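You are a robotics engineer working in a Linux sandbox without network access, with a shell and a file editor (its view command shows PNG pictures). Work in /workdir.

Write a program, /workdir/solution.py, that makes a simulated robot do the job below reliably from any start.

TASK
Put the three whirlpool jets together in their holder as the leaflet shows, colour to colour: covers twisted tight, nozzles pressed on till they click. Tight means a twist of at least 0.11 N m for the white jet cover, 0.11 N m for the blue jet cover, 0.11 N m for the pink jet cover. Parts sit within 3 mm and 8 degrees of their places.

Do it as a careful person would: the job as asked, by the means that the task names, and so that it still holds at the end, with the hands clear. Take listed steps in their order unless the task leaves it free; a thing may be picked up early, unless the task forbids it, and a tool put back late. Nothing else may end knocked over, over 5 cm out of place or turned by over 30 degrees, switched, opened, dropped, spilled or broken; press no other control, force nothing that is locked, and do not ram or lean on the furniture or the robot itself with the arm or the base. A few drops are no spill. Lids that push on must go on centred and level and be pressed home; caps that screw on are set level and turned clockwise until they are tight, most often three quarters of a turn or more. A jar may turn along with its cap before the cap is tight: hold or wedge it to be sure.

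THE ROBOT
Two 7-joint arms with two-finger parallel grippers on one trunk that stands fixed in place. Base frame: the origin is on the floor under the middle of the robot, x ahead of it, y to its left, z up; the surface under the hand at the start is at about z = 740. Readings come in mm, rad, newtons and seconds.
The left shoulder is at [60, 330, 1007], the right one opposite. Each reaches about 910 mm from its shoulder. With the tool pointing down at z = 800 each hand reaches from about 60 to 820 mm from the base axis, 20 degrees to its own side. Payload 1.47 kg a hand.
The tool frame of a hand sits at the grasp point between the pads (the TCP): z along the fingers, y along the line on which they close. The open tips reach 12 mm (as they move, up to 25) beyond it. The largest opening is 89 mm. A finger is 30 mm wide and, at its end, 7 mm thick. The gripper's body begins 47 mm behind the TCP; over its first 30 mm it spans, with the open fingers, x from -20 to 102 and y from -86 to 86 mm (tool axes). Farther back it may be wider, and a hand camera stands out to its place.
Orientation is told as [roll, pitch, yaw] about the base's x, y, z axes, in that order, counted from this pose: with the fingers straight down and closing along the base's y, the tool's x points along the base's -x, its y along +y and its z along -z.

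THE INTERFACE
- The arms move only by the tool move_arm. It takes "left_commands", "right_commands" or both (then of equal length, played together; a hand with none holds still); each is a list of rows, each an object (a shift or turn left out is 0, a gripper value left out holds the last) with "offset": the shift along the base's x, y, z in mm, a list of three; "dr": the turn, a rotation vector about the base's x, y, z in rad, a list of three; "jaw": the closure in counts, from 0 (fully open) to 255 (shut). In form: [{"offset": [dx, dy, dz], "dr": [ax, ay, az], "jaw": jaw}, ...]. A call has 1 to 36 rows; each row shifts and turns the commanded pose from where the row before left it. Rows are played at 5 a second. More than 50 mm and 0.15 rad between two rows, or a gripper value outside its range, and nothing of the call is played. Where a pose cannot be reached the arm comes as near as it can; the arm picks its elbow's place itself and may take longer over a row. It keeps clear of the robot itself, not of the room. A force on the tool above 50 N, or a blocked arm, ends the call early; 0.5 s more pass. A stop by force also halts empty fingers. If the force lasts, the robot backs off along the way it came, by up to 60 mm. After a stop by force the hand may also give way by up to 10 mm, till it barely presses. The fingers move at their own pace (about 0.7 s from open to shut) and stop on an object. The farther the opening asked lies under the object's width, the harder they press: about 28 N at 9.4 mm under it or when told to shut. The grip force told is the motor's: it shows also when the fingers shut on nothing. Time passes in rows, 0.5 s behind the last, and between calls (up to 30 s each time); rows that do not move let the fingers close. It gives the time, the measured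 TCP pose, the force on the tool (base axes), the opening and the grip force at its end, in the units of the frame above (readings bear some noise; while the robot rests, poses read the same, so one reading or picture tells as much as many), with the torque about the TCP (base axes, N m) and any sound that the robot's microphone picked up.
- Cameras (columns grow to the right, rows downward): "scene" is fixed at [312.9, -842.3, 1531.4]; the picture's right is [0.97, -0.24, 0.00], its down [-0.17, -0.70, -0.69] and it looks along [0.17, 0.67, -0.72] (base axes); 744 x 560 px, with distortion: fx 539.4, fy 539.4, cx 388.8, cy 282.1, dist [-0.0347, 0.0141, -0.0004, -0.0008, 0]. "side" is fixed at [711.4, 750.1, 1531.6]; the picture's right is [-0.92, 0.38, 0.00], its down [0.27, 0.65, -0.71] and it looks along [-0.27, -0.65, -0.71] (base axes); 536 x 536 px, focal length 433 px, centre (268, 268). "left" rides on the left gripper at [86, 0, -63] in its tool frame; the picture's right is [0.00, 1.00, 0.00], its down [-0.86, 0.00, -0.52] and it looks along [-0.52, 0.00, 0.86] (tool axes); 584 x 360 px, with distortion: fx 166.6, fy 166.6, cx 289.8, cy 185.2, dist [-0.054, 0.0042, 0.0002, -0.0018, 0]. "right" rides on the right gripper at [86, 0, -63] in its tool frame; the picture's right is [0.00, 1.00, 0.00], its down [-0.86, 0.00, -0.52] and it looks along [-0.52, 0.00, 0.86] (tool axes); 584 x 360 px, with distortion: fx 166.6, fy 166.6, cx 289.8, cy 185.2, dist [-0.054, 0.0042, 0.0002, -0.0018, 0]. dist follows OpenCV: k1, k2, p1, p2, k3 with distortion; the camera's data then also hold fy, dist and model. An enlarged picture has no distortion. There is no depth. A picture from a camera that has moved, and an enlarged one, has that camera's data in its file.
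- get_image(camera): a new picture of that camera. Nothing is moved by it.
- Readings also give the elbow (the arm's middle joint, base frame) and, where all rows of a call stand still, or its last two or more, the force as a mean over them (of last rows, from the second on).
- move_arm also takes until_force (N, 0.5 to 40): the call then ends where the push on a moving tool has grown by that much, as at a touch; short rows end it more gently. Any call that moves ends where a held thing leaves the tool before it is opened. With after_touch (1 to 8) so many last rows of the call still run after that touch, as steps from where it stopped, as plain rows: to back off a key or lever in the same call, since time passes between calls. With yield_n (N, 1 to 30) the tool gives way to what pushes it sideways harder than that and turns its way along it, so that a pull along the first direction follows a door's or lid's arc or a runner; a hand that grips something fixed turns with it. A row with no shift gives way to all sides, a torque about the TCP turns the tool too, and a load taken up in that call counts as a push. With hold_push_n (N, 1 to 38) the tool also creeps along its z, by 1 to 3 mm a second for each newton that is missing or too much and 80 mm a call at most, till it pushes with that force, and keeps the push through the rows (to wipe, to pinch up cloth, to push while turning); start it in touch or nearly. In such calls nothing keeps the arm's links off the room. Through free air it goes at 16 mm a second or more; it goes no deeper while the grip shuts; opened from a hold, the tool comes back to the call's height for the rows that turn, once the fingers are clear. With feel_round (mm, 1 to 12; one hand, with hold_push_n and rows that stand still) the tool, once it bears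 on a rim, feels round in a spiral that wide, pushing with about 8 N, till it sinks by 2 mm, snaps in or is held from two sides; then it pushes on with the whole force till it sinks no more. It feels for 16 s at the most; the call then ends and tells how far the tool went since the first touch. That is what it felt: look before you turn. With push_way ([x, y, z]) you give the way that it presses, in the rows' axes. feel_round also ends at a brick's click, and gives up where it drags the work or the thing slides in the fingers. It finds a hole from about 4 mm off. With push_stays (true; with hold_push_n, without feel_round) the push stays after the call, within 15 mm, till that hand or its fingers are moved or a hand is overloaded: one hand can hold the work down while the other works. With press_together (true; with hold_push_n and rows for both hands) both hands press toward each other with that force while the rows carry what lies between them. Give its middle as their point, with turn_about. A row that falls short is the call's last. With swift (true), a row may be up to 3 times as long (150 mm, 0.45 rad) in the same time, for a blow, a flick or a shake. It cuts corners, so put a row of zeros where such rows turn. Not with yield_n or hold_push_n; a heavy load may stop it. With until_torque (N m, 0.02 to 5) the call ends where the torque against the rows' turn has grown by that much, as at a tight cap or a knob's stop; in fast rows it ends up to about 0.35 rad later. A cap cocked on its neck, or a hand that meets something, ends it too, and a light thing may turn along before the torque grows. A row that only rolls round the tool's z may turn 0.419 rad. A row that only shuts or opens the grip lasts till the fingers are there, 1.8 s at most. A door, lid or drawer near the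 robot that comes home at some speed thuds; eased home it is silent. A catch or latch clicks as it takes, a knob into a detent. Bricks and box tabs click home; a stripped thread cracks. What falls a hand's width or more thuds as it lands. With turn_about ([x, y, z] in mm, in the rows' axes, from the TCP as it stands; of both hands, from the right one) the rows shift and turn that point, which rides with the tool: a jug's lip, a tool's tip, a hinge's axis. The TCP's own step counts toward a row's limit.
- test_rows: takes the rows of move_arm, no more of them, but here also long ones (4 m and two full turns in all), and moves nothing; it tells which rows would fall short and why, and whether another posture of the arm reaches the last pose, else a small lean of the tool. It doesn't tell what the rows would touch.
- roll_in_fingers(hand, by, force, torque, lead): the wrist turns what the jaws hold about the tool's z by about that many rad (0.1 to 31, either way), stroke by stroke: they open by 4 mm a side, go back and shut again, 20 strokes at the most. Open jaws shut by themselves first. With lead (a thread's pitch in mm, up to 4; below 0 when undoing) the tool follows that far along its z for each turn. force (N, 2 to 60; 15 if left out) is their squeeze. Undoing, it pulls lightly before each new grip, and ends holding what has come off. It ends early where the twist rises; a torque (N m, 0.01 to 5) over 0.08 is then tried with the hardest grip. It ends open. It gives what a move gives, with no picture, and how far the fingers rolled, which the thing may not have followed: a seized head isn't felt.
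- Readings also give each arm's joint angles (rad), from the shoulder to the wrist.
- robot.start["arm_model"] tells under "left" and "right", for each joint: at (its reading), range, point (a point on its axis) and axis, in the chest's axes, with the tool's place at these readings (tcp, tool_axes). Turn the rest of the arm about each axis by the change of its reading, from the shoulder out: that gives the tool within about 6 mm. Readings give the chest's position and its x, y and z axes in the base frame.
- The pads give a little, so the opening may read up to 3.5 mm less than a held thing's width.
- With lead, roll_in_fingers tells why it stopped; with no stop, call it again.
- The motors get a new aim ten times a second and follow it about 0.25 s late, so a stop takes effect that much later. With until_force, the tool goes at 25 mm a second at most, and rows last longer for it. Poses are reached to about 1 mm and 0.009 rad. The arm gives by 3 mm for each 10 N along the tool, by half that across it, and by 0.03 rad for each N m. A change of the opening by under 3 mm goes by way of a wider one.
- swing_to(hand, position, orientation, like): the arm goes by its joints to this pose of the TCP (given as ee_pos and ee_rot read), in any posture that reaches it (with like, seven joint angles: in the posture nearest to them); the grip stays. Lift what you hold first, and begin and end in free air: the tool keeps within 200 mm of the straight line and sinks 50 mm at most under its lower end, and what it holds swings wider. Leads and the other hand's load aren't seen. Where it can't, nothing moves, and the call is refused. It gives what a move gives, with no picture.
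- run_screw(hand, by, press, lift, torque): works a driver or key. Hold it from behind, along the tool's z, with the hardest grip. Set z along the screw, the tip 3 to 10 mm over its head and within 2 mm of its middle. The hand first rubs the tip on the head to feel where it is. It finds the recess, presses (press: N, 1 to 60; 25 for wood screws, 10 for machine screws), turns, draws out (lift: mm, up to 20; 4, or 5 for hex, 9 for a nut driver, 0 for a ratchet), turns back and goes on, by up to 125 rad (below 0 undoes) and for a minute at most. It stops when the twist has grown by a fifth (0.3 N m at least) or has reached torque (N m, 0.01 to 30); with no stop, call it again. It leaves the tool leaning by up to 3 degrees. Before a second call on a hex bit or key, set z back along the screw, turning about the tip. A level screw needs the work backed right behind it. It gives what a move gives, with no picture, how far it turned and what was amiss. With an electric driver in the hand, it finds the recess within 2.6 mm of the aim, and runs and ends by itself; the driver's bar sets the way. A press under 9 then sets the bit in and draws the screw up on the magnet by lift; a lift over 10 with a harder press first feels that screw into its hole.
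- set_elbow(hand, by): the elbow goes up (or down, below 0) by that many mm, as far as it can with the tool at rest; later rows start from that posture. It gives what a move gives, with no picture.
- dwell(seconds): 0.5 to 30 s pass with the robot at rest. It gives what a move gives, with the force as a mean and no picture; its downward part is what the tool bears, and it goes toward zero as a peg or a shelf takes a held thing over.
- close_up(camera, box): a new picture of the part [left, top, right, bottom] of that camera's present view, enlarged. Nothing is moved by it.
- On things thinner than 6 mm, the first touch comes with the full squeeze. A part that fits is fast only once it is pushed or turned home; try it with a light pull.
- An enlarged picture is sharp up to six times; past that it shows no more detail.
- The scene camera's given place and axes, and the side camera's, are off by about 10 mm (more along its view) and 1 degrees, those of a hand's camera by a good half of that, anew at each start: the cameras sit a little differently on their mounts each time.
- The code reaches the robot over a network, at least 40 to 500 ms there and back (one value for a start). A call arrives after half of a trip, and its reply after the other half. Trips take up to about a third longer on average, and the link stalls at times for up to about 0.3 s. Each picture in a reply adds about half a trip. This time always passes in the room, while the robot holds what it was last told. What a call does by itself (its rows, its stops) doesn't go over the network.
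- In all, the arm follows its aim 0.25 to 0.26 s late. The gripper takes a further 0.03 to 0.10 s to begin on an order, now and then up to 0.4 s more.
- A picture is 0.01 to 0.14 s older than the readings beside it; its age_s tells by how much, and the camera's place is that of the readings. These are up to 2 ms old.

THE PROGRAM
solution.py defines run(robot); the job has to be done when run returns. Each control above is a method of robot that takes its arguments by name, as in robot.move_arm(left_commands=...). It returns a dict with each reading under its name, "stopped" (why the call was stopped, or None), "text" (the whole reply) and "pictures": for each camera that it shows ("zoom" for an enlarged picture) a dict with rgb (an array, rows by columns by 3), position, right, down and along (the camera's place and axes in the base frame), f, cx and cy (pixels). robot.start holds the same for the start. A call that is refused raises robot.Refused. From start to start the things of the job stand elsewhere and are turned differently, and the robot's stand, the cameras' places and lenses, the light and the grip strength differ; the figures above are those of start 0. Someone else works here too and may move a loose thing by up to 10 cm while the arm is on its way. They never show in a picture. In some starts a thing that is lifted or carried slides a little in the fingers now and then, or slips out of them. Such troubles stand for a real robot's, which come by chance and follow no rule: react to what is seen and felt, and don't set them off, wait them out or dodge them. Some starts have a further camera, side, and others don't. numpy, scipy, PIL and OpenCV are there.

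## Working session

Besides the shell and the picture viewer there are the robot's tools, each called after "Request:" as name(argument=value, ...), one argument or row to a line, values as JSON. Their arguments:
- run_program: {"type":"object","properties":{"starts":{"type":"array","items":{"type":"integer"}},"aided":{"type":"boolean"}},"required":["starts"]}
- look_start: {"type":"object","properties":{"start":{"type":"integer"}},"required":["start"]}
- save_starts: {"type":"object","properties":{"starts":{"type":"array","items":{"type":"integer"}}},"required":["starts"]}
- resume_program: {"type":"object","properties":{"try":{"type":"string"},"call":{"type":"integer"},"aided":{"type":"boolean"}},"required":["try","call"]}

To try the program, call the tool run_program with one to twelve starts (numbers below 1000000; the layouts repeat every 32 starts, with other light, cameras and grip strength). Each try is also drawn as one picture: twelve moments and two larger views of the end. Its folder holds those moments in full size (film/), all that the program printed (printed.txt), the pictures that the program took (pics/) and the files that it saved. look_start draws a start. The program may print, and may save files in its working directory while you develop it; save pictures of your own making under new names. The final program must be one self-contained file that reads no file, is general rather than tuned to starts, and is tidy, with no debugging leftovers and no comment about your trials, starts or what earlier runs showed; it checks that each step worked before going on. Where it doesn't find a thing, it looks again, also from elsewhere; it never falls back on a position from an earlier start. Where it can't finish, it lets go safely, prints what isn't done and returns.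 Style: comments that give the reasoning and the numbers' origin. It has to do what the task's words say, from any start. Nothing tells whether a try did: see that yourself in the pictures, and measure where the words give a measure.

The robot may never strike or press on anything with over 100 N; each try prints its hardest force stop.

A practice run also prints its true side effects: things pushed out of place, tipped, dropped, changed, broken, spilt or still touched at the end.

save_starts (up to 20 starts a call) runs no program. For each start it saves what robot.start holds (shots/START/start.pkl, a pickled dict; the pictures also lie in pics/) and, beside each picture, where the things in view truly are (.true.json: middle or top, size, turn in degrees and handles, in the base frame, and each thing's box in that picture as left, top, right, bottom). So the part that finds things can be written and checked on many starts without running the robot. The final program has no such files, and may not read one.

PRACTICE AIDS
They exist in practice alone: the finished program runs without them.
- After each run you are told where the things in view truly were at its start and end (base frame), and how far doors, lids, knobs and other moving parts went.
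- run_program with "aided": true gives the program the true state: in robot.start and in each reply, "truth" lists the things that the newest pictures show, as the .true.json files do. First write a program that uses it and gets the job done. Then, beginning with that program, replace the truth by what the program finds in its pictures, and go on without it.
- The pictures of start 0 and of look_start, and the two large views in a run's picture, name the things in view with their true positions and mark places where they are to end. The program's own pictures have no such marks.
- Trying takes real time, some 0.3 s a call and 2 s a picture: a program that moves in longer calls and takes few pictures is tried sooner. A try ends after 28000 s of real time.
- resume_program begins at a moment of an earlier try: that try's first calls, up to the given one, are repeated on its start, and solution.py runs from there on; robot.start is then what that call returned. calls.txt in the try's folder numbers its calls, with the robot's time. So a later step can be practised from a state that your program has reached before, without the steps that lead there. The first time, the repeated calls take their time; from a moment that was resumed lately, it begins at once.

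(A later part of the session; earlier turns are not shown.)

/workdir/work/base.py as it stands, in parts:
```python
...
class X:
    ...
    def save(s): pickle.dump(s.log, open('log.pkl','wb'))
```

```bash
cd /workdir && cat src/j_job.py
```

```text
# ----------------------------------------------------------------------------------------------
# The job
# ----------------------------------------------------------------------------------------------

# Twice the 0.11 N m that count as tight; the fingers hold 0.5.
TIGHT = 0.22
STILL = {'offset': [0.0, 0.0, 0.0]}


class Job(Hands):
    def __init__(self, robot):
        super().__init__(robot)
        # The seats that are still empty, in the leaflet's order: each step is done for all three jets.
        self.seats = [Seat(shape, ring, stud) for shape in SHAPES for ring in (2, 0, 1)
                      for stud in ((1, -1) if shape is NOZZLE else (0,))]

    # Finding

    def set_up(self):
        holder, _ = max((find_holder(arm.lens) for arm in self.arms), key=lambda found: found[1])
        for arm in self.arms:
            self.use(arm)
            holder = self.measure_holder(holder)
            self.survey(arm)
        self.table.map_ground(holder)

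    def measure_holder(self, guess):
        """Calibrate the working arm's camera on the holder. If that fails, the holder is sought anew from higher up."""
        arm = self.arm
        for offset in (0.0, 25.0, -15.0):
            try:
                if offset:
                    self.hover(np.array([430.0 + 2 * offset, arm.side * (80.0 - 2 * offset), TABLE + 290.0]))
                    guess, _ = find_holder(arm.look())
                else:
                    # The arm may start with its elbow far out. Up here there is free air to swing it in.
                    arm.swing(arm.aim)
                arm.mount, arm.holder = calibrate(guess, calibration_views(arm, guess, offset))
                return arm.holder
            except Trouble as trouble:
                self.tell(trouble)
        raise GiveUp('the holder was not found')

    def lacks(self, seat):
        """Whether fewer parts of this seat's kind are known than are still needed."""
        return len(self.parts_for(seat)) < sum(other.kind == seat.kind for other in self.seats)

    def hunt_round(self, seat, near, distance):
        """While a part is lacking, hunt for it at the strange patches on the table and on the holder, nearest first."""
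        shape, holder = seat.shape, self.arm.holder
        places = [(middle, 15.0 + radius) for middle, radius in self.table.strange_patches()
                  if radius < 2 * shape.radius + 6]
        # A part that leans on the plate's edge has its middle up to a radius beyond it.
        places += [(holder.apply([np.mean(PLATE_X), y, 0.0]), np.ptp(PLATE_X) / 2 + shape.radius + 10.0)
                   for y in (-RING_PITCH, 0.0, RING_PITCH)]
        for centre, reach in sorted(places, key=lambda place: apart(place[0], near) - 0.5 * place[1]):
            if self.lacks(seat) and apart(centre, near) < distance + reach:
                try:
                    self.hunt(shape, centre, reach)
                except Trouble as trouble:
                    # One place that the hand can't get over must not end the search.
                    self.tell(trouble)
                    self.rest(self.arm)

    def search(self, seat, near):
        """Look for a part that has gone from a place. One that was moved or has fallen lies within 200 of it."""
        if self.lacks(seat):
            self.scan_from(at_height(near, TABLE + 190.0))
            self.hunt_round(seat, near, 200.0)

    def wider_searches(self, seat):
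        """Search the whole table again, pausing after each stage."""
        yield
        for shift in (0.0, -70.0):
            for part in self.table.loose:
                part.sure = part.fallen or (part.sure and part.shape is not seat.shape)
            for arm in sorted(self.arms, key=lambda other: other is not self.arm):
                self.survey(arm, shift)
                self.table.map_ground(arm.holder)
                yield
            self.table.doubtful = []
            self.hunt_round(seat, self.arm.holder.p, np.inf)
            yield
            for _, part in sorted(self.table.doubtful, key=lambda fit: -fit[0]):
                if self.lacks(seat) and seat.takes(part):
                    self.table.add(part)
            yield

    def parts_for(self, seat):
        return [part for part in self.table.loose if seat.takes(part)]

    def grasps(self, seat):
        """Grasps of the parts for this seat, or None. Fallen parts come first, as they may lie in the way."""
        parts = self.parts_for(seat)
        for part in parts:
            if part.fallen:
                yield best_grasp(self.table, self.arms, self.arm, [part], seat)
                yield wall_grasp(self.table, self.arms, part)
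        yield best_grasp(self.table, self.arms, self.arm, [part for part in parts if not part.fallen], seat)

    def choose(self, seat):
        """A grasp of a part for this seat."""
        for _ in self.wider_searches(seat):
            for part in self.parts_for(seat):
                if is_wedged(self.arm.holder, part):
                    self.push_out(part)
                    self.search(seat, part.middle)
            for grasp in filter(None, self.grasps(seat)):
                return grasp
        raise GiveUp(f'no {seat.shape.name} was found that a hand can take')

    def look_again(self, seat, part):
        """A part wasn't seen well where it was thought to stand: it has been moved, or it lies askew."""
        self.tell(f'the {part.shape.name} is not seen where it was')
        self.table.forget(part)
        self.search(seat, part.middle)
        for other in self.parts_for(seat):
            if not other.fallen and apart(other.middle, part.middle) < 12:
                self.table.forget(other)
                self.hunt(part.shape, other.middle, 25.0)

    def try_grasp(self, seat, grasp):
        """Go to a part, look at it once more and take it. If it lies otherwise than planned, gives a new grasp."""
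        arm, part, shape = grasp.arm, grasp.part, grasp.part.shape
        dbg('GRASP', arm.name, shape.name, part.pose.p, 'yaw/tip', *yaw_and_tipping(grasp.pose.R), 'wound', arm.wound(grasp.pose), 'stretch', arm.stretch(grasp.pose), 'cost', grasp.cost, 'gap', grasp.gap, part.fallen)  #DBG
        self.use(arm)
        # A fallen part has just been seen from three sides. Wide open, the fingers hide less of a standing one.
        gap = grasp.gap if part.fallen else FULL_GAP
        self.travel(self.clear_of_things(grasp.pose.shifted((HOVER - shape.tips) * UP), gap), gap)
        if part.fallen:
            return self.grip(grasp)
        seen = self.see(Part(shape, upright(part.pose, arm.holder.p[2]), part.ring), 12.0)
        if not (seen and seen.sure):
            self.look_again(seat, part)
            return self.choose(seat)
        part.pose, part.ring = seen.pose, seen.ring
        exact = best_grasp(self.table, self.arms, arm, filter(seat.takes, [part]), seat)
        if exact and exact.arm is arm and angle_between(exact.pose, grasp.pose) < 0.6:
            return self.grip(exact)
        return exact or self.choose(seat)

    def pick_up(self, seat):
        grasp = self.choose(seat)
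        for _ in range(6):
            try:
                grasp = self.try_grasp(seat, grasp)
            except Trouble:
                self.table.failed.append(grasp.pose)
                raise
            if self.arm.load:
                return
        raise Trouble(f'the {seat.shape.name} could not be seen well enough')

    # Assembling

    def find_seat(self, seat):
        """Look at what is to carry the part. Gives the seat's pose, or None if that isn't seen in its place."""
        arm = self.arm
        nominal = seat.pose(arm.holder)
        if seat.shape is HOUSING:
            view = arm.zoom(nominal.apply([10.0, 0.0, 0.0]), 75.0)
            holder, share = refine([view], arm.holder, holder_edges, SLIDE + SPIN, (6.0, 3.0, 2.0))
            dbg('RING', share, seat.pose(holder).p - nominal.p, holder.yaw)  #DBG
            return seat.pose(holder) if share > FITS else None
        expected = seat.base.pose(arm.holder)
        base = self.see(Part(seat.base.shape, expected, seat.ring), 4.0)
        if base is None:
            return None
        # A cover's studs are taken as seen, whichever end is which; a housing's yaw is that of the slot.
        yaw = expected.yaw + (wrap(base.pose.yaw - expected.yaw, np.pi) if seat.shape is NOZZLE else 0.0)
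        return Pose(base.pose.p, about_z(yaw)) @ seat.on_base()

    def approach(self, seat):
        """Bring the load to 15 mm over its entry. Gives the pose in which it is to end."""
        arm, shape = self.arm, seat.shape
        tool = seating(arm, arm.load.pose, seat, arm.winding)[1]
        look = look_pose(tool, shape)
        z = self.safe_height(look, tool)
        for higher in (4.0, 30.0):
            self.travel(Pose(at_height(look.p, z + higher), look.R))
            target = self.find_seat(seat)
            if target:
                break
        else:
            raise Trouble(f'the seat of the {shape.name} is not seen as it should be')
        yaw = (tool @ arm.load.pose).yaw
        if shape.period:
            yaw = target.yaw + shape.period * round(wrap(yaw - target.yaw) / shape.period)
        goal = Pose(target.p, about_z(yaw))
        tool = goal @ arm.load.pose.inverse()
        arm.go(Pose(at_height(tool.p, z), tool.R), tool.shifted((seat.entry + 15.0) * UP), step=(12.0, 5.0))
        return goal

    def above(self, goal):
        """How far the load's underside is over its seat."""
        return float((self.arm.pose @ self.arm.load.pose).p[2] - goal.p[2])

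    def enter(self, seat, goal, force, past):
        """Line the load up as it sits in the fingers now, and lower it till it bears or is so far past its seat."""
        arm = self.arm
        if self.above(goal) < seat.entry + 7.0:
            arm.go(arm.aim.shifted((seat.entry + 15.0 - self.above(goal)) * UP), step=3.0)
        self.measure_load()
        arm.go((goal @ arm.load.pose.inverse()).shifted((seat.entry + 3.0) * UP), step=1.5)
        arm.settle()
        dbg('LINED', (arm.pose @ arm.load.pose).p - goal.p)  #DBG
        arm.lower(arm.pose.p[2] - self.above(goal) - past, force)
        dbg('SUNK', (arm.pose @ arm.load.pose).p - goal.p, self.link.reply.get('heard'))  #DBG
        self.check_hold()

    def feel_in(self, seat, goal):
        """If the load bears on the top of its pin, rim or stud, feel round for the way in."""
        arm = self.arm
        if self.above(goal) > seat.entry - 2.0:
            arm.play([STILL] * 3, hold_push_n=TOUCH, feel_round=4.0)
            arm.aim = arm.pose
            dbg('FELT', (arm.pose @ arm.load.pose).p - goal.p)  #DBG
            self.check_hold()

    def sink(self, seat, goal, home):
        """Lower the load onto its seat. It has to come within home of it."""
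        # A housing that stops short lies on its lug, beside the slot. The slot leaves 0.02 rad to each side.
        # A cover has one try, as it can't be lifted straight off again.
        for angle in {HOUSING: (0.0, 0.02, -0.02, 0.0, 0.04, -0.04), COVER: (0.0,)}.get(seat.shape, (0.0, 0.0)):
            self.enter(seat, Pose(goal.p, about_z(angle) @ goal.R), TOUCH, 3.0)
            # Held by its pin, a housing would only rock under a push.
            if seat.shape is not HOUSING:
                self.feel_in(seat, goal)
            if self.above(goal) < home:
                return
        raise Trouble(f'the {seat.shape.name} stopped {self.above(goal):.0f} mm over its seat')

    def twist(self, goal):
        """Turn the cover clockwise under a light push till it is tight."""
        arm = self.arm
        start = yaw_and_tipping(arm.pose.R)[0]
        options = dict(hold_push_n=6.0, turn_about=((goal.p - arm.pose.p) * [1, 1, 0]).tolist())
        # The twist begins to grow after 2.4 rad. From there the rows are short, so that the stop is gentle.
        stopped = (arm.play([{'dr': [0, 0, -0.13]}] * 18, until_torque=TIGHT, **options)
                   or arm.play([{'dr': [0, 0, -0.035]}] * 34, until_torque=TIGHT, **options))
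        arm.aim = arm.pose
        turned = (start - yaw_and_tipping(arm.pose.R)[0] + 0.5) % (2 * np.pi) - 0.5
        dbg('TWIST', stopped, turned, self.above(goal))  #DBG
        self.check_hold()
        if 'torque' not in str(stopped) or turned < COVER_TURN - 0.4:
            # Undone again, or the housing would come up with it.
            rows = int(turned / 0.13) + 1
            arm.play([{'dr': [0, 0, turned / rows]}] * rows, **dict(options, hold_push_n=2.0))
            arm.aim = arm.pose
            raise Trouble(f'the cover did not come tight; it turned by {np.degrees(turned):.0f} degrees')

    def press(self, seat, goal):
        """Press a nozzle home. Tells whether it was heard to click, which takes about 9 N."""
        arm = self.arm
        for feel in (False, True):
            # The arm gives under the push, so it is aimed well past the seat.
            self.enter(seat, goal, 15.0, 9.0)
            if 'snap' in self.link.heard:
                return True
            if feel:
                self.feel_in(seat, goal)
            if self.above(goal) < seat.entry - 2.0:
                arm.lower(arm.pose.p[2] - self.above(goal) - 9.0, 10.0)
            # One that is down may be fast without having been heard; lifting it would lift the jet.
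            if 'snap' in self.link.heard or self.above(goal) < 1.5:
                return 'snap' in self.link.heard
        raise Trouble(f'the nozzle did not click; it stopped {self.above(goal):.0f} mm over its seat')

    def is_seated(self, part):
        """Whether a part that was let go is seen on its seat. One picture may deceive, so three check a no."""
        seen = self.see(part, 4.0)
        if seen and apart(seen.middle, part.middle) < 3.0:
            return True
        for other in self.hunt(part.shape, part.middle, 25.0):
            if np.linalg.norm(other.middle - part.middle) + part.shape.radius * other.pose.tilt < 3.5:
                self.table.forget(other)
                return True
        return False

    def assemble(self, seat):
        arm, shape = self.arm, seat.shape
        goal = self.approach(seat)
        self.link.heard = ''
        if shape is NOZZLE:
            is_fast = self.press(seat, goal)
        elif shape is COVER:
            self.sink(seat, goal, COVER_DRAW + 2.5)
            self.twist(goal)
            is_fast = True
        else:
            self.sink(seat, goal, 2.0 if shape is HOUSING else 2.5)
            is_fast = False
        # Up till the fingertips are 15 over the jet.
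        self.let_go(max(seat.entry, shape.height, COVER.height - COVER_TOP) + 15.0 - shape.tips)
        arm.go(arm.aim.shifted(15.0 * UP), gap=FULL_GAP, step=5.0)
        part = Part(shape, goal, seat.ring)
        if not is_fast and not self.is_seated(part):
            raise Trouble(f'the {shape.name} is not on its seat')
        self.table.placed.append(part)

    def fill(self, seat):
        """Get a part onto its seat. It may have to be set down on the way, or be found again after a mishap."""
        dbg('=====', seat.shape.name, seat.ring, seat.stud, len(_LOG)); _checkpoint(self)  #DBG
        mishap = None
        for _ in range(14):
            try:
                if mishap is not None:
                    self.back_off()
                    place, mishap = mishap, None
                    if not self.arm.load:
                        self.search(seat, place)
                if not self.arm.load:
                    self.pick_up(seat)
                arm = self.arm
                if not arm.load.fallen and seating(arm, arm.load.pose, seat, 0.0):
                    return self.assemble(seat)
                if not self.put_down(seat):
                    self.search(seat, arm.pose.p)
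            except Trouble as trouble:
                self.tell(trouble)
                mishap = self.arm.pose.p if mishap is None else mishap
        raise GiveUp(f'the {seat.shape.name} could not be put on its seat')

    def stands_flat(self, cover):
        """Whether a finished jet is down in its ring.

        A level cover fits by over 0.8. With the lug on an ear of the slot it leans, and fits by under 0.6.
        """
        views = self.look_round(cover.pose.p, COVER.radius + 12)
        # The seat is taken by the measure of the arm that looks, whose height may be 0.7 off.
        seat = Seat(COVER, cover.ring).pose(self.arm.holder)
        shares = [[locate(view, COVER, seat.shifted(z * UP), 4.0)[1] for view in views] for z in (0.0, -0.7, 0.7)]
        dbg('FLAT', cover.ring, np.array(shares))  #DBG
        return np.median(shares, axis=1).max() > 0.7

    def reseat(self, cover):
        """Turn a jet to and fro by its knob under a light push, so that its lug drops into the slot."""
        grasp = best_grasp(self.table, self.arms, self.arm, [cover], Seat(COVER, cover.ring))
        if grasp is None:
            raise Trouble(f'no hand can take jet {cover.ring + 1}')
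        # The lug on an ear lifts the jet's middle by 3.5.
        arm, grasp.pose = grasp.arm, grasp.pose.shifted(3.5 * UP)
        self.use(arm)
        self.travel(self.clear_of_things(grasp.pose, grasp.gap), grasp.gap)
        self.close_on(grasp)
        options = dict(hold_push_n=3.0, turn_about=((cover.pose.p - arm.pose.p) * [1, 1, 0]).tolist())
        # Backward too weakly to undo the cover, and forward till it is sure to be tight.
        arm.play([{'dr': [0, 0, 0.008]}] * 18, until_torque=TIGHT / 2, **options)
        arm.play([{'dr': [0, 0, -0.01]}] * 36, until_torque=TIGHT, **options)
        arm.aim = arm.pose
        self.let_go(HOVER)

    def inspect(self, cover):
        for _ in range(4):
            try:
                if self.stands_flat(cover):
                    return
                self.tell(f'jet {cover.ring + 1} is not down in its ring')
                self.reseat(cover)
            except Trouble as trouble:
                self.tell(trouble)
                self.back_off()
        raise GiveUp(f'jet {cover.ring + 1} does not stand flat in its ring')

    def work(self):
        self.set_up()
        while self.seats:
            self.fill(self.seats[0])
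            self.seats.pop(0)
        for part in self.table.placed:
            if part.shape is COVER:
                self.inspect(part)

    def finish(self):
        """Set down whatever is still held, and take both hands clear of the table."""
        for arm in sorted(self.arms, key=lambda other: other is not self.arm):
            self.arm = arm
            try:
                if arm.gap < FULL_GAP - 5.0:
                    self.back_off()
                if arm.load:
                    self.put_down(self.seats[0])
            except Trouble as trouble:
                self.tell(trouble)
                # Then it is left where it first bears, straight below.
                if arm.load:
                    arm.lower(TABLE, TOUCH / 2)
            try:
                if arm.load:
                    self.let_go(HOVER)
                self.rest(arm)
            except Trouble as trouble:
                self.tell(trouble)

    def tell(self, news):
        dbg('TROUBLE', news)  #DBG
        print(f'{self.link.reply["clock"]:.0f} s: {news}.')


def run(robot):
    job = Job(robot)
    outcome = 'All three jets are put together.'
    try:
        job.work()
    except Exception as reason:
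        dbg(_tb.format_exc())  #DBG
        # Whatever the cause, the hands still have to let go safely.
        missing = ', '.join(f'{seat.shape.name} of jet {seat.ring + 1}' for seat in job.seats)
        outcome = f'Not done: {reason}. Not in place: {missing or "no other part"}.'
    job.finish()
    print(outcome)
```

```bash
cd /workdir && grep -nE "=====|HUNT|FOUND|GRASP|TROUBLE|DROP|REST|HELD" runs/030_start98/debug.txt | awk -F: '$1>430' | cut -c1-170 | head -120
```

```text
439:HELD [-0.3, -0.15, 26.69] gap 15.7
444:DROP bush [393.23, 307.38, 740.0]
445:TROUBLE test drop
499:HUNT bush [222.0, 326.0, 755.0] 29.788 0.322
500:GRASP left bush [567.64, 213.79, 739.81] yaw/tip 0.524 [0.0, -0.0, 0.0] wound 0.749 stretch 444.847 cost 0.444 gap 30.0 False
509:HELD [-0.15, 0.31, 26.59] gap 14.8
534:===== bush 0 0 329
535:GRASP right bush [720.62, -96.16, 739.81] yaw/tip 0.0 [0.0, -0.2, 0.0] wound 0.338 stretch 583.68 cost 12.615 gap 30.0 False
545:HELD [10.55, 0.45, 28.86] gap 15.6
547:REST [708.01, -271.98, 739.25] lean/tilt/fall 0.2 0.005 0.0
554:FOUND bush None [709.0, -272.78, 739.21] -43.109 0.0 True
555:GRASP right bush [709.0, -272.78, 739.21] yaw/tip -1.014 [0.0, -0.0, 0.0] wound 1.102 stretch 575.535 cost 0.562 gap 30.0 False
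565:HELD [0.33, 0.34, 25.78] gap 16.1
570:DROP bush [395.73, -240.78, 740.0]
571:TROUBLE test drop
625:HUNT bush [226.0, -288.0, 755.0] 27.0 0.413
665:HUNT bush [226.0, -264.0, 755.0] 27.0 0.366
695:HUNT bush [232.0, -318.0, 755.0] 21.0 0.356
735:HUNT bush [226.0, -240.0, 755.0] 27.0 0.46
759:HUNT bush [228.0, -348.0, 755.0] 25.0 0.338
799:HUNT bush [224.0, -210.0, 755.0] 29.0 0.302
836:HUNT bush [224.0, -378.0, 755.0] 29.0 0.378
876:HUNT bush [590.88, -175.41, 755.0] 86.5 0.544
916:HUNT bush [222.0, -156.0, 755.0] 30.181 0.356
956:HUNT bush [220.0, -420.0, 755.0] 33.0 0.361
1078:HUNT bush [592.03, -49.74, 755.0] 86.5 0.533
1119:HUNT bush [591.94, -174.74, 755.0] 86.5 0.526
1159:HUNT bush [592.13, 75.26, 755.0] 86.5 0.589
1199:HUNT bush [218.0, -74.0, 755.0] 33.0 0.338
1239:HUNT bush [226.0, 54.0, 755.0] 25.788 0.416
1279:HUNT bush [222.0, -156.0, 755.0] 29.0 0.441
1319:HUNT bush [224.0, -182.0, 755.0] 29.0 0.296
1359:HUNT bush [226.0, -214.0, 755.0] 27.0 0.39
1399:HUNT bush [226.0, -238.0, 755.0] 27.0 0.371
1439:HUNT bush [226.0, -262.0, 755.0] 27.0 0.421
1479:HUNT bush [226.0, -288.0, 755.0] 27.0 0.372
1504:HUNT bush [178.0, -198.0, 755.0] 21.0 0.393
1534:HUNT bush [232.0, -318.0, 755.0] 21.0 0.383
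1556:HUNT bush [228.0, -348.0, 755.0] 25.0 0.407
1596:HUNT bush [224.0, -378.0, 755.0] 29.0 0.367
1620:HUNT bush [226.0, -404.0, 755.0] 25.0 0.29
1660:HUNT bush [218.0, -420.0, 755.0] 33.394 0.352
1701:HUNT bush [222.0, 328.0, 755.0] 29.788 0.408
1725:HUNT bush [226.0, -448.0, 755.0] 25.0 0.385
1748:HUNT bush [226.0, -470.0, 755.0] 25.0 0.367
1749:FOUND bush None [531.67, 58.22, 750.13] 0.662 1.452 True
1829:HUNT bush [592.03, -49.74, 755.0] 86.5 0.564
1870:HUNT bush [591.94, -174.74, 755.0] 86.5 0.473
1910:HUNT bush [592.13, 75.26, 755.0] 86.5 0.513
1953:HUNT bush [218.0, -60.0, 755.0] 33.0 0.422
1993:HUNT bush [216.0, -40.0, 755.0] 35.0 0.392
2033:HUNT bush [222.0, -156.0, 755.0] 29.0 0.478
2073:HUNT bush [218.0, 52.0, 755.0] 30.981 0.333
2113:HUNT bush [224.0, -182.0, 755.0] 29.0 0.292
2153:HUNT bush [226.0, -214.0, 755.0] 27.0 0.336
2197:HUNT bush [218.0, 108.0, 755.0] 31.788 0.359
2238:HUNT bush [224.0, -230.0, 755.0] 31.788 0.323
2279:HUNT bush [226.0, 150.0, 755.0] 27.0 0.372
2320:HUNT bush [222.0, -274.0, 755.0] 31.788 0.408
2361:HUNT bush [220.0, 186.0, 755.0] 29.788 0.382
2390:HUNT bush [232.0, 204.0, 755.0] 21.0 0.276
2415:HUNT bush [178.0, -198.0, 755.0] 21.0 0.341
2455:HUNT bush [216.0, -304.0, 755.0] 32.575 0.457
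2492:HUNT bush [232.0, -318.0, 755.0] 21.0 0.383
2517:HUNT bush [228.0, 224.0, 755.0] 23.0 0.3
2548:HUNT bush [228.0, -348.0, 755.0] 25.0 0.326
2579:HUNT bush [226.0, -372.0, 755.0] 23.0 0.316
2620:HUNT bush [220.0, 274.0, 755.0] 31.788 0.394
2657:HUNT bush [226.0, -404.0, 755.0] 25.0 0.31
2697:HUNT bush [218.0, -420.0, 755.0] 33.394 0.498
2738:HUNT bush [222.0, 328.0, 755.0] 29.788 0.382
2761:HUNT bush [226.0, -448.0, 755.0] 25.0 0.448
2783:HUNT bush [226.0, -470.0, 755.0] 25.0 0.426
```

View /workdir/runs/030_start98/film.png

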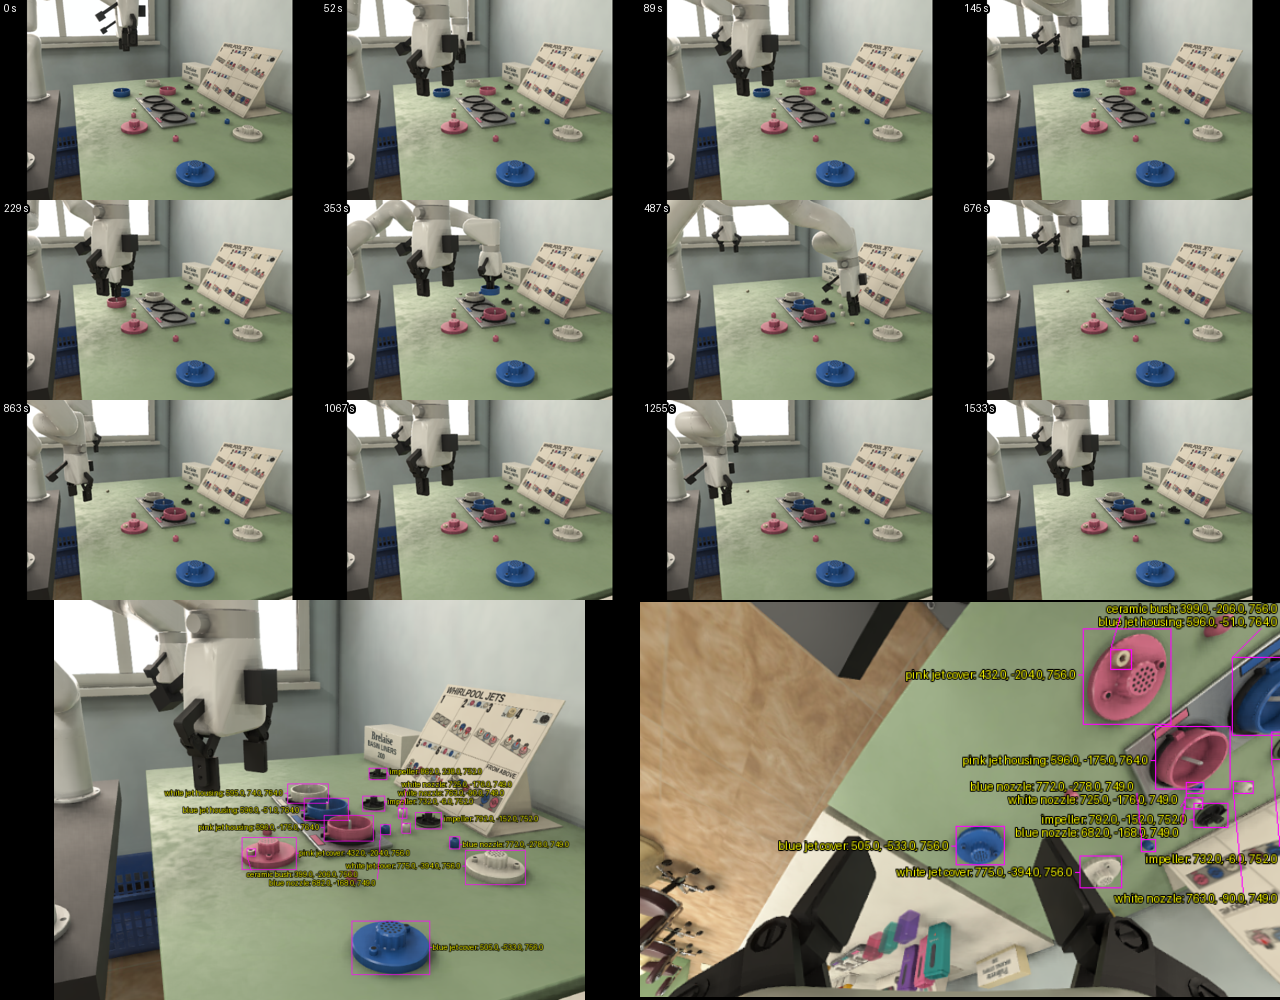

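```bash
cd /workdir && ls -la runs/030_start98 | head -20; cat work/dbg.py; cat work/lib.py; sed -n 444,500p runs/030_start98/debug.txt | cut -c1-150 | grep -v fallen
```

```text
total 3488
drwxr-xr-x   2 agent agent    4096 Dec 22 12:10 .
drwxr-xr-x 102 agent agent    4096 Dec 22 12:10 ..
-rw-r--r--   1 agent agent   20358 Jan  1  1970 calls.txt
-rw-r--r--   1 agent agent   56801 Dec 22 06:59 cp_154.pkl
-rw-r--r--   1 agent agent   56801 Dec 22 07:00 cp_178.pkl
-rw-r--r--   1 agent agent   56803 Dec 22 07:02 cp_236.pkl
-rw-r--r--   1 agent agent   56802 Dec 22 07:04 cp_271.pkl
-rw-r--r--   1 agent agent   56639 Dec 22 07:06 cp_329.pkl
-rw-r--r--   1 agent agent  184884 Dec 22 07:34 debug.txt
-rw-r--r--   1 agent agent 1415500 Jan  1  1970 film.png
-rw-r--r--   1 agent agent 1529846 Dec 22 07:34 log.pkl
-rw-r--r--   1 agent agent     451 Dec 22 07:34 printed.txt
-rw-r--r--   1 agent agent  114650 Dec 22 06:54 solution.py


# ---- development only
import pickle as _pk, traceback as _tb, time as _tm
_LOG=[]; _DBG=open('debug.txt','w')
def dbg(*a):
    print(*[np.round(x,2).tolist() if isinstance(x,np.ndarray) else round(x,3) if isinstance(x,float) else x for x in a],file=_DBG,flush=True)
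_call0=Link.call
def _call(self,name,**a):
    r=_call0(self,name,**a)
    _LOG.append((name,a,{k:v for k,v in r.items() if k!='pictures'},list(r.get('pictures',{}))))
    if r.get('pictures'): dbg('  #%d pic %s'%(len(_LOG),name))
    elif 'left_ee_pos' in r:
        h=a.get('hand') or ('left' if 'left_commands' in a else 'right')
        extra=[l for l in r['text'].split('\n') if not l.startswith(('clock','left_','right_','chest')) and 'joints allow' not in l]
        o={k:v for k,v in a.items() if 'commands' not in k}
        dbg('  #%d t%.0f %s n%d %s p%s r%s F%s M%s gap %.1f/%.0f j7 %.2f %s'%(len(_LOG),r['clock'],h[0],len(a.get(h+'_commands',[])),o or '',r[h+'_ee_pos'],r[h+'_ee_rot'],r.get(h+'_mean force',r[h+'_contact_force']),r[h+'_moment'][2],r[h+'_finger_gap'],r[h+'_grasp_force'],r[h+'_joint angles'][6],' | '.join(extra)[:400]))
    return r
Link.call=_call
def _save(robot):
    _pk.dump(({k:v for k,v in robot.start.items() if k!='pictures'},_LOG),open('log.pkl','wb'))
def _checkpoint(job):
    T=job.table; P=lambda p:(p.shape.name,p.pose.p,p.pose.R,p.ring)
    _pk.dump(dict(bare=np.packbits(T.bare),loose=[P(p) for p in T.loose],placed=[P(p) for p in T.placed],done=18-len(job.seats),arm=job.arm.name,
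        arms=[(a.mount,a.holder.p,a.holder.R,a.table_hue,a.label_hues,a.aim.p,a.aim.R) for a in job.arms]),open('cp_%d.pkl'%len(_LOG),'wb'))
import glob, json, pickle, sys, time
from PIL import Image
import os
if os.path.exists("/workdir/work/a.png"): os.remove("/workdir/work/a.png")
_src=''.join(open(f).read() for f in sorted(glob.glob('/workdir/src/[a-y]_*.py')))
open('/workdir/work/_all.py','w').write(_src+'''
VERBOSE=[True]
def dbg(*a):
    if VERBOSE[0]: print(*[np.round(x,2).tolist() if isinstance(x,np.ndarray) else round(x,3) if isinstance(x,float) else x for x in a])
''')
from _all import *
def load(path):
    d=json.load(open(path+'.json')); d['rgb']=np.array(Image.open(path+'.png').convert('RGB')); return d
def over(view,items,sc=2,gam=.7):
    im=cv2.resize((255*(view.rgb/255.)**gam).astype(np.uint8),None,fx=sc,fy=sc,interpolation=cv2.INTER_CUBIC)
    for pose,e,col in items:
        for u in (view.outline(pose,e)[1]+.5)*sc-.5: cv2.circle(im,(int(round(u[0])),int(round(u[1]))),1 if sc>1 else 0,col,-1)
    return im
def tile(ims,cols,out='/workdir/work/a.png'):
    h=max(i.shape[0] for i in ims); w=max(i.shape[1] for i in ims)
    W=np.zeros((h*((len(ims)+cols-1)//cols),w*cols,3),np.uint8)
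    for k,i in enumerate(ims): W[h*(k//cols):h*(k//cols)+i.shape[0],w*(k%cols):w*(k%cols)+i.shape[1]]=i
    Image.fromarray(W).save(out)
def picmap(run):
    s,log=pickle.load(open(run+'/log.pkl','rb'))
    files=[f[:-4] for f in sorted(glob.glob(run+'/pics/*.png'),key=lambda f:int(os.path.basename(f).split('_')[0])) if not os.path.basename(f).startswith('000')]
    calls=[i+1 for i,l in enumerate(log) if l[3]]
    return dict(zip(calls[::-1],files[::-1])),log
class Run:
    """offline access to a run's pictures with calibration"""
    def __init__(s,run):
        s.dir='/workdir/runs/'+run; s.m,s.log=picmap(s.dir); s.cal={}
        f=s.dir+'/cal.pkl'
        if os.path.exists(f): s.cal=pickle.load(open(f,'rb')); return
        h0=max((find_holder(View(load(s.dir+'/pics/000_'+h))) for h in('left','right')),key=lambda x:x[1])[0]
        for h in('left','right'):
            try: s.cal[h]=calibrate(h0,[s.view(c,np.zeros(6)) for c in s.zooms(h)[:5]])
            except Trouble as t: print(h,t)
        pickle.dump(s.cal,open(f,'wb'))
    def zooms(s,h): return [c for c in sorted(s.m) if s.log[c-1][1]['camera']==h and s.log[c-1][0]=='close_up']
    def hand(s,c): return s.log[c-1][1]['camera']
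    def state(s,c):
        r=[l[2] for l in s.log[:c] if 'left_ee_pos' in l[2]][-1]; h=s.hand(c)
        return Pose(np.array(r[h+'_ee_pos']),Rotation.from_euler('xyz',r[h+'_ee_rot']).as_matrix()@tool_axes(0)),r[h+'_finger_gap']
    def view(s,c,M=None):
        c=min(k for k in s.m if k>=c)
        if M is None: M=s.cal[s.hand(c)][0]
        v=View(load(s.m[c]),M); P,g=s.state(c); mg=.7 if M.any() else 10
        for corners in hand_hulls(g): v.cover(P.apply(corners+mg*np.sign(corners-corners.mean(0))))
        return v
    def wides(s): return [c for c in sorted(s.m) if s.log[c-1][0]=='get_image' and s.hand(c) in('left','right')]
def truth(st): return json.load(open('/workdir/shots/%d/pics/000_scene.true.json'%st))['things']
def logpics(run,pat):
    """call numbers of the pictures just before debug lines that start with pat"""
    out=[];last=None
    for l in open('/workdir/runs/'+run+'/debug.txt'):
        if ' pic ' in l: last=int(l.split()[0][1:])
        if l.startswith(pat) and last not in out: out.append(last)
    return out
class JRun(Run):
    def __init__(s,run):
        s.dir='/workdir/runs/'+run; s.m,s.log=picmap(s.dir)
        cp=pickle.load(open(sorted(glob.glob(s.dir+'/cp_*.pkl'))[0],'rb'))
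        s.cal={h:(a[0],Pose(a[1],a[2])) for h,a in zip(('left','right'),cp['arms'])}
def restore(run,call=None):
    """Table and arms from a checkpoint"""
    d='/workdir/runs/'+run+'/'; cps=sorted(int(f.split('cp_')[1][:-4]) for f in glob.glob(d+'cp_*.pkl'))
    call=call or cps[-1]; cp=pickle.load(open(d+'cp_%d.pkl'%call,'rb')); cp0=pickle.load(open(d+'cp_%d.pkl'%cps[0],'rb'))
    s,log=pickle.load(open(d+'log.pkl','rb')); s['pictures']={h:load(d+'pics/000_'+h) for h in('left','right')}
    class Rb: start=s
    link=Link(Rb); link.reply=[l[2] for l in log[:call] if 'left_ee_pos' in l[2]][-1]
    for a,c in zip(link.arms,cp['arms']): a.mount,a.holder,a.table_hue,a.label_hues,a.aim=c[0],Pose(c[1],c[2]),c[3],c[4],Pose(c[5],c[6])
    T=Table(); un=lambda b:np.unpackbits(b)[:T.bare.size].reshape(T.bare.shape).astype(bool)
    T.bare=un(cp0['bare']); T.map_ground(link.arms[1].holder); T.bare=un(cp['bare'])
    mk=lambda n,p,R,ring:Part([s for s in SHAPES if s.name==n][0],Pose(p,R),ring)
    T.loose=[mk(*x) for x in cp['loose']]; T.placed=[mk(*x) for x in cp['placed']]
    return T,link
def mapim(T,sc=.6):
    im=cv2.applyColorMap(np.clip((T.heights(3)-738)*1.5,0,255).astype(np.uint8),cv2.COLORMAP_JET)[...,::-1].copy(); im[~T.bare&(T.heights(3)<740)]=60
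    return cv2.resize(im[::-1,::-1].copy(),None,fx=sc,fy=sc,interpolation=cv2.INTER_AREA)
DROP bush [393.23, 307.38, 740.0]
TROUBLE test drop
  #285 t393 l n1  p[356.3, 322.9, 794.2] r[0.002, -0.3, 1.681] F[-0.3, -0.03, -0.08] M0.0 gap 0.1/17 j7 -0.83 
  #286 t394 l n1  p[356.3, 322.9, 794.2] r[0.002, -0.3, 1.681] F[0.08, 0.02, -0.02] M-0.01 gap 10.0/0 j7 -0.83 
  #287 t397 l n9  p[356.0, 322.1, 839.0] r[0.002, -0.3, 1.681] F[0.4, 0.5, -0.2] M-0.01 gap 10.0/0 j7 -0.87 
  #288 t400 l n14  p[355.4, 323.2, 929.2] r[0.002, 0.0, 0.328] F[0.04, 0.11, -0.18] M-0.01 gap 89.1/0 j7 -2.35 
  #289 t401 l n2  p[355.4, 323.2, 929.1] r[0.002, 0.0, 0.33] F[0.0, -0.21, 0.18] M-0.02 gap 89.1/0 j7 -2.35 
  #290 t402 l n0 {'hand': 'left', 'position': [356.6, 322.8, 930.0], 'orientation': [0.0, 0.0, 0.3253926955162018], 'like': [0.024607304483798234, 0.0
  #291 t403 l n3  p[356.7, 322.8, 929.6] r[0.002, 0.0, 0.33] F[-0.1, -0.12, 0.25] M-0.03 gap 89.1/0 j7 -2.49 
  #292 pic get_image
  #293 t405 r n0 {'seconds': 0.5} p[339.8, -429.4, 959.1] r[-0.001, 0.002, -0.807] F[-0.12, 0.3, -0.24] M0.05 gap 88.9/0 j7 -2.78 
  #294 pic close_up
  ident [228.0, 224.0] 8.0 [('bush', 0.23), ('nozzle', 0.25)]
  #295 t406 r n0 {'seconds': 0.5} p[339.8, -429.4, 959.1] r[-0.001, 0.002, -0.807] F[0.1, 0.01, -0.27] M0.01 gap 88.9/0 j7 -2.78 
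  #296 pic close_up
  ident [232.0, 204.0] 6.0 [('bush', 0.38), ('nozzle', 0.37)]
  #297 t408 l n6  p[260.5, 325.7, 854.8] r[0.002, 0.0, 0.33] F[-0.18, 0.07, -0.49] M-0.05 gap 89.1/0 j7 -2.45 
  #298 t409 r n0 {'seconds': 0.5} p[339.8, -429.4, 959.1] r[-0.001, 0.002, -0.807] F[0.13, -0.01, -0.04] M-0.01 gap 88.9/0 j7 -2.78 
  #299 pic close_up
  #300 t411 l n4  p[278.4, 380.0, 854.6] r[0.002, 0.0, 0.574] F[0.29, 0.5, 0.2] M0.02 gap 89.1/0 j7 -2.40 
  #301 t412 r n0 {'seconds': 0.5} p[339.8, -429.4, 959.1] r[-0.001, 0.002, -0.807] F[0.02, -0.25, -0.11] M0.02 gap 88.9/0 j7 -2.78 
  #302 pic close_up
  #303 t414 l n6  p[275.3, 269.2, 854.7] r[0.0, -0.002, 0.073] F[0.12, -0.69, -0.14] M-0.03 gap 89.1/0 j7 -2.50 
  #304 t415 r n0 {'seconds': 0.5} p[339.8, -429.5, 959.1] r[-0.001, 0.002, -0.807] F[-0.12, 0.1, 0.23] M0.02 gap 88.9/0 j7 -2.78 
  #305 pic close_up
HUNT bush [222.0, 326.0, 755.0] 29.788 0.322
GRASP left bush [567.64, 213.79, 739.81] yaw/tip 0.524 [0.0, -0.0, 0.0] wound 0.749 stretch 444.847 cost 0.444 gap 30.0 False
```

```bash
cd /workdir && grep -nE "=====|HUNT|FOUND|GRASP|TROUBLE|DROP|REST|HELD|UNTANGLE" runs/030_start106/debug.txt | awk -F: '$1>1220' | cut -c1-170 | head -70; ls shots | head -50; du -sh runs shots
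```

```text
1221:HELD [-3.26, 0.05, 27.2] gap 18.8
1226:DROP nozzle [433.44, -378.77, 740.0]
1227:TROUBLE test drop
1262:HUNT nozzle [444.0, -298.0, 755.0] 27.788 0.955
1263:FOUND nozzle 0 [435.59, -296.47, 749.19] 69.661 1.577 True
1289:HUNT nozzle [444.0, -298.0, 755.0] 27.788 0.444
1290:GRASP right nozzle [435.59, -296.47, 749.19] yaw/tip -0.382 [0.0, -0.0, 0.0] wound 0.465 stretch 305.426 cost 19.603 gap 33.0 True
1297:HELD [5.22, 0.26, 19.1] gap 19.0
1299:REST [412.32, -300.83, 748.43] lean/tilt/fall 0.33 1.25 0.01
1344:HUNT nozzle [422.0, -306.0, 755.0] 27.788 0.976
1345:FOUND nozzle 0 [412.9, -302.93, 748.78] 65.444 1.553 True
1363:HUNT nozzle [422.0, -306.0, 755.0] 27.788 0.448
1364:GRASP right nozzle [412.9, -302.93, 748.78] yaw/tip -3.497 [0.0, -0.0, 0.0] wound 3.559 stretch 289.649 cost 17.121 gap 33.0 True
1371:HELD [-13.13, 0.48, 20.03] gap 18.5
1373:REST [414.96, -302.17, 745.22] lean/tilt/fall -0.9 0.66 0.0
1382:UNTANGLE [0.152, -0.635, 0.072, 2.833, -1.255, 0.422, 1.642]
1392:FOUND nozzle 0 [411.0, -301.81, 739.4] 0.0 0.0 True
1399:GRASP right nozzle [411.0, -301.81, 739.4] yaw/tip -0.524 [0.0, -0.0, 0.0] wound 0.61 stretch 272.96 cost 0.855 gap 33.0 False
1409:HELD [-5.16, 0.28, 28.2] gap 18.7
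1429:===== nozzle 0 -1 853
1430:GRASP right nozzle [741.27, -117.47, 739.72] yaw/tip -2.094 [0.17, -0.1, 0.0] wound 2.4 stretch 605.919 cost 13.19 gap 33.0 False
1440:HELD [-10.39, 0.47, 28.81] gap 18.6
1442:REST [676.02, -160.0, 739.42] lean/tilt/fall -0.2 0.002 0.0
1449:FOUND nozzle 0 [676.04, -160.43, 739.4] -2.063 0.0 True
1450:GRASP right nozzle [676.04, -160.43, 739.4] yaw/tip -1.869 [0.0, -0.0, 0.0] wound 2.142 stretch 565.163 cost 1.254 gap 33.0 False
1459:HELD [-3.37, 0.3, 28.1] gap 18.7
1464:DROP nozzle [409.18, -166.51, 740.0]
1465:TROUBLE test drop
1496:HUNT nozzle [430.0, -218.0, 755.0] 24.994 0.519
1536:HUNT nozzle [541.99, -226.09, 755.0] 88.0 0.453
1576:HUNT nozzle [541.8, -101.09, 755.0] 88.0 0.474
1616:HUNT nozzle [541.6, 23.91, 755.0] 88.0 0.473
1625:FOUND nozzle 1 [421.12, -135.93, 739.4] 0.0 0.0 True
1631:FOUND nozzle 1 [436.71, -239.74, 739.4] 0.0 0.0 True
1720:HUNT nozzle [541.72, -99.67, 755.0] 88.0 0.489
1760:HUNT nozzle [541.56, -224.67, 755.0] 88.0 0.473
1800:HUNT nozzle [541.88, 25.33, 755.0] 88.0 0.563
1820:HUNT nozzle [428.0, -216.0, 755.0] 23.788 0.527
1843:HUNT nozzle [178.0, 334.0, 755.0] 21.0 0.393
1866:HUNT nozzle [178.0, 362.0, 755.0] 20.6 0.53
1891:HUNT nozzle [178.0, 406.0, 755.0] 23.788 0.428
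1897:FOUND nozzle 1 [436.54, -237.89, 739.72] 0.0 0.0 True
1901:FOUND nozzle 1 [421.19, -134.0, 739.72] 0.0 0.0 True
2024:HUNT nozzle [541.8, -101.09, 755.0] 88.0 0.526
2064:HUNT nozzle [541.99, -226.09, 755.0] 88.0 0.495
2104:HUNT nozzle [541.6, 23.91, 755.0] 88.0 0.568
2136:HUNT nozzle [434.0, -214.0, 755.0] 25.394 0.558
2162:HUNT nozzle [180.0, -86.0, 755.0] 23.0 0.426
2187:HUNT nozzle [180.0, -114.0, 755.0] 21.0 0.411
2213:HUNT nozzle [180.0, -68.0, 755.0] 23.0 0.392
2240:HUNT nozzle [180.0, -136.0, 755.0] 23.0 0.404
2265:HUNT nozzle [180.0, -50.0, 755.0] 23.0 0.393
2289:HUNT nozzle [180.0, -156.0, 755.0] 21.394 0.396
2314:HUNT nozzle [180.0, -32.0, 755.0] 23.0 0.426
2339:HUNT nozzle [180.0, -184.0, 755.0] 22.194 0.459
2369:HUNT nozzle [180.0, -14.0, 755.0] 23.0 0.397
2397:HUNT nozzle [180.0, 4.0, 755.0] 23.0 0.332
2426:HUNT nozzle [180.0, -208.0, 755.0] 23.0 0.405
2457:HUNT nozzle [180.0, 22.0, 755.0] 23.0 0.367
2486:HUNT nozzle [180.0, -226.0, 755.0] 23.0 0.463
2514:HUNT nozzle [180.0, -244.0, 755.0] 23.0 0.364
2544:HUNT nozzle [180.0, 48.0, 755.0] 23.394 0.382
2584:HUNT nozzle [174.0, -272.0, 755.0] 29.0 0.406
2612:HUNT nozzle [178.0, 76.0, 755.0] 25.0 0.433
2641:HUNT nozzle [180.0, 94.0, 755.0] 23.0 0.44
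2670:HUNT nozzle [178.0, -310.0, 755.0] 25.0 0.448
2696:HUNT nozzle [180.0, -332.0, 755.0] 23.0 0.355
2728:HUNT nozzle [180.0, -362.0, 755.0] 22.194 0.507
2765:HUNT nozzle [176.0, 158.0, 755.0] 26.2 0.507
2794:HUNT nozzle [182.0, -392.0, 755.0] 21.0 0.433
0
1
10
11
12
13
14
15
2
3
4
5
6
7
8
9
279M	runs
74M	shots
```

```bash
cd /workdir && cat work/mkres.py; cat work/build.sh; cat work/m5.py; ls shots/2/pics; python3 -c "
from PIL import Image
im=Image.open('runs/030_start106/film.png'); print(im.size); im.crop((0,600,1280,1000)).resize((1920,600),Image.LANCZOS).save('work/b.png')"
```

```text
# mkres.py run call main.py : dev build that resumes from a checkpoint
import sys,pickle,base64,zlib,glob,subprocess
run,call,main=sys.argv[1:4]; d='/workdir/runs/'+run+'/'
cps=sorted(int(f.split('cp_')[1][:-4]) for f in glob.glob(d+'cp_*.pkl'))
cp=pickle.load(open(d+'cp_%s.pkl'%call,'rb')); s,log=pickle.load(open(d+'log.pkl','rb'))
cp['model']=s['arm_model']; cp['start']={k:v for k,v in s.items() if k!='truth'}
import json,numpy as np
cp['pics']={h:json.load(open(d+'pics/000_%s.json'%h)) for h in('left','right')}
cp['last']={k:v for k,v in [l[2] for l in log[:int(call)] if 'left_ee_pos' in l[2]][-1].items() if k!='truth'}
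open('/workdir/work/_res.py','w').write('''
import base64,zlib
_CP=_pk.loads(zlib.decompress(base64.b64decode(%r)))
def _restore(robot):
    cp=_CP; st=dict(cp['start']); st['pictures']={h:dict(p,rgb=np.zeros((360,584,3),np.uint8)) for h,p in cp['pics'].items()}
    class Rb:
        start=st
        def __getattr__(s,k): return getattr(robot,k)
    job=Job(Rb()); job.link.reply=cp['last']
    for a,c in zip(job.arms,cp['arms']): a.mount,a.holder,a.table_hue,a.label_hues,a.aim=c[0],Pose(c[1],c[2]),c[3],c[4],Pose(c[5],c[6])
    T=job.table; T.bare=np.unpackbits(cp['bare'])[:T.bare.size].reshape(T.bare.shape).astype(bool); T.map_ground(job.arms[1].holder)
    mk=lambda n,p,R,ring:Part([s for s in SHAPES if s.name==n][0],Pose(p,R),ring)
    T.loose=[mk(*x) for x in cp['loose']]; T.placed=[mk(*x) for x in cp['placed']]
    job.seats=job.seats[cp['done']:]; job.arm=[a for a in job.arms if a.name==cp['arm']][0]
    return job,Rb()
'''%base64.b64encode(zlib.compress(pickle.dumps(cp)))+open('/workdir/work/'+main).read())
subprocess.run(['bash','/workdir/work/build.sh','_res.py'])
#!/bin/bash
# build.sh [main.py] : dev build; no argument: final build
cd /workdir
if [ -n "$1" ]; then cat src/[a-y]_*.py work/dbg.py "work/$1" > solution.py; else cat src/[a-y]_*.py | grep -v '#DBG' > solution.py; fi
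python3 -c "import ast;ast.parse(open('solution.py').read())" && wc -l solution.py
_run=run
def run(robot):
    try: _run(robot)
    finally: _save(robot)
000_left.json
000_left.png
000_left.true.json
000_right.json
000_right.png
000_right.true.json
000_scene.json
000_scene.png
000_scene.true.json
000_side.json
000_side.png
000_side.true.json
(1280, 1000)
```

View /workdir/work/b.png

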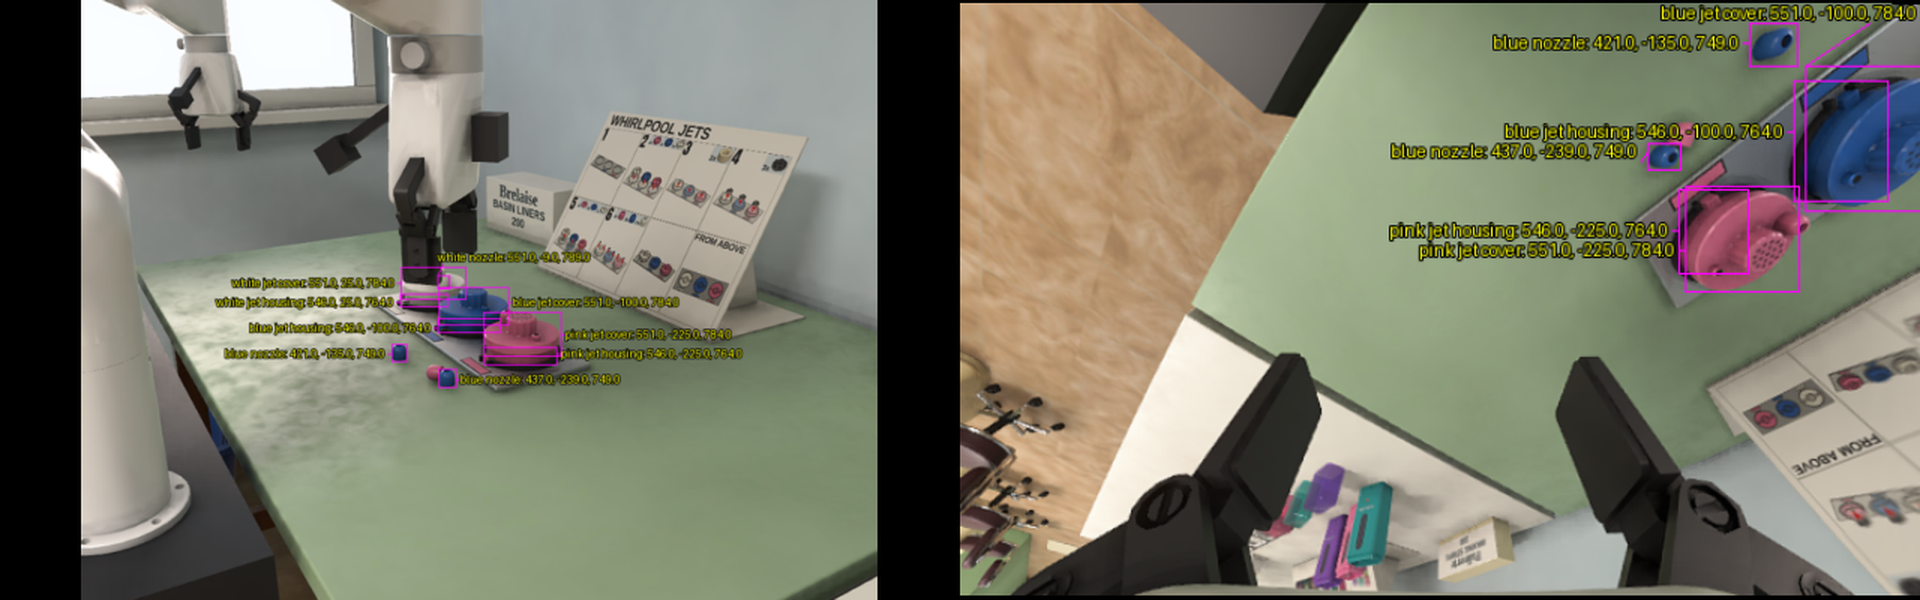

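Request:
save_starts(
  starts=[98,106],
)

```text
shots/98: start.pkl, pics/000_scene.true.json, pics/000_right.true.json, pics/000_left.true.json, pics/000_side.true.json
shots/106: start.pkl, pics/000_scene.true.json, pics/000_right.true.json, pics/000_left.true.json, pics/000_side.true.json
```

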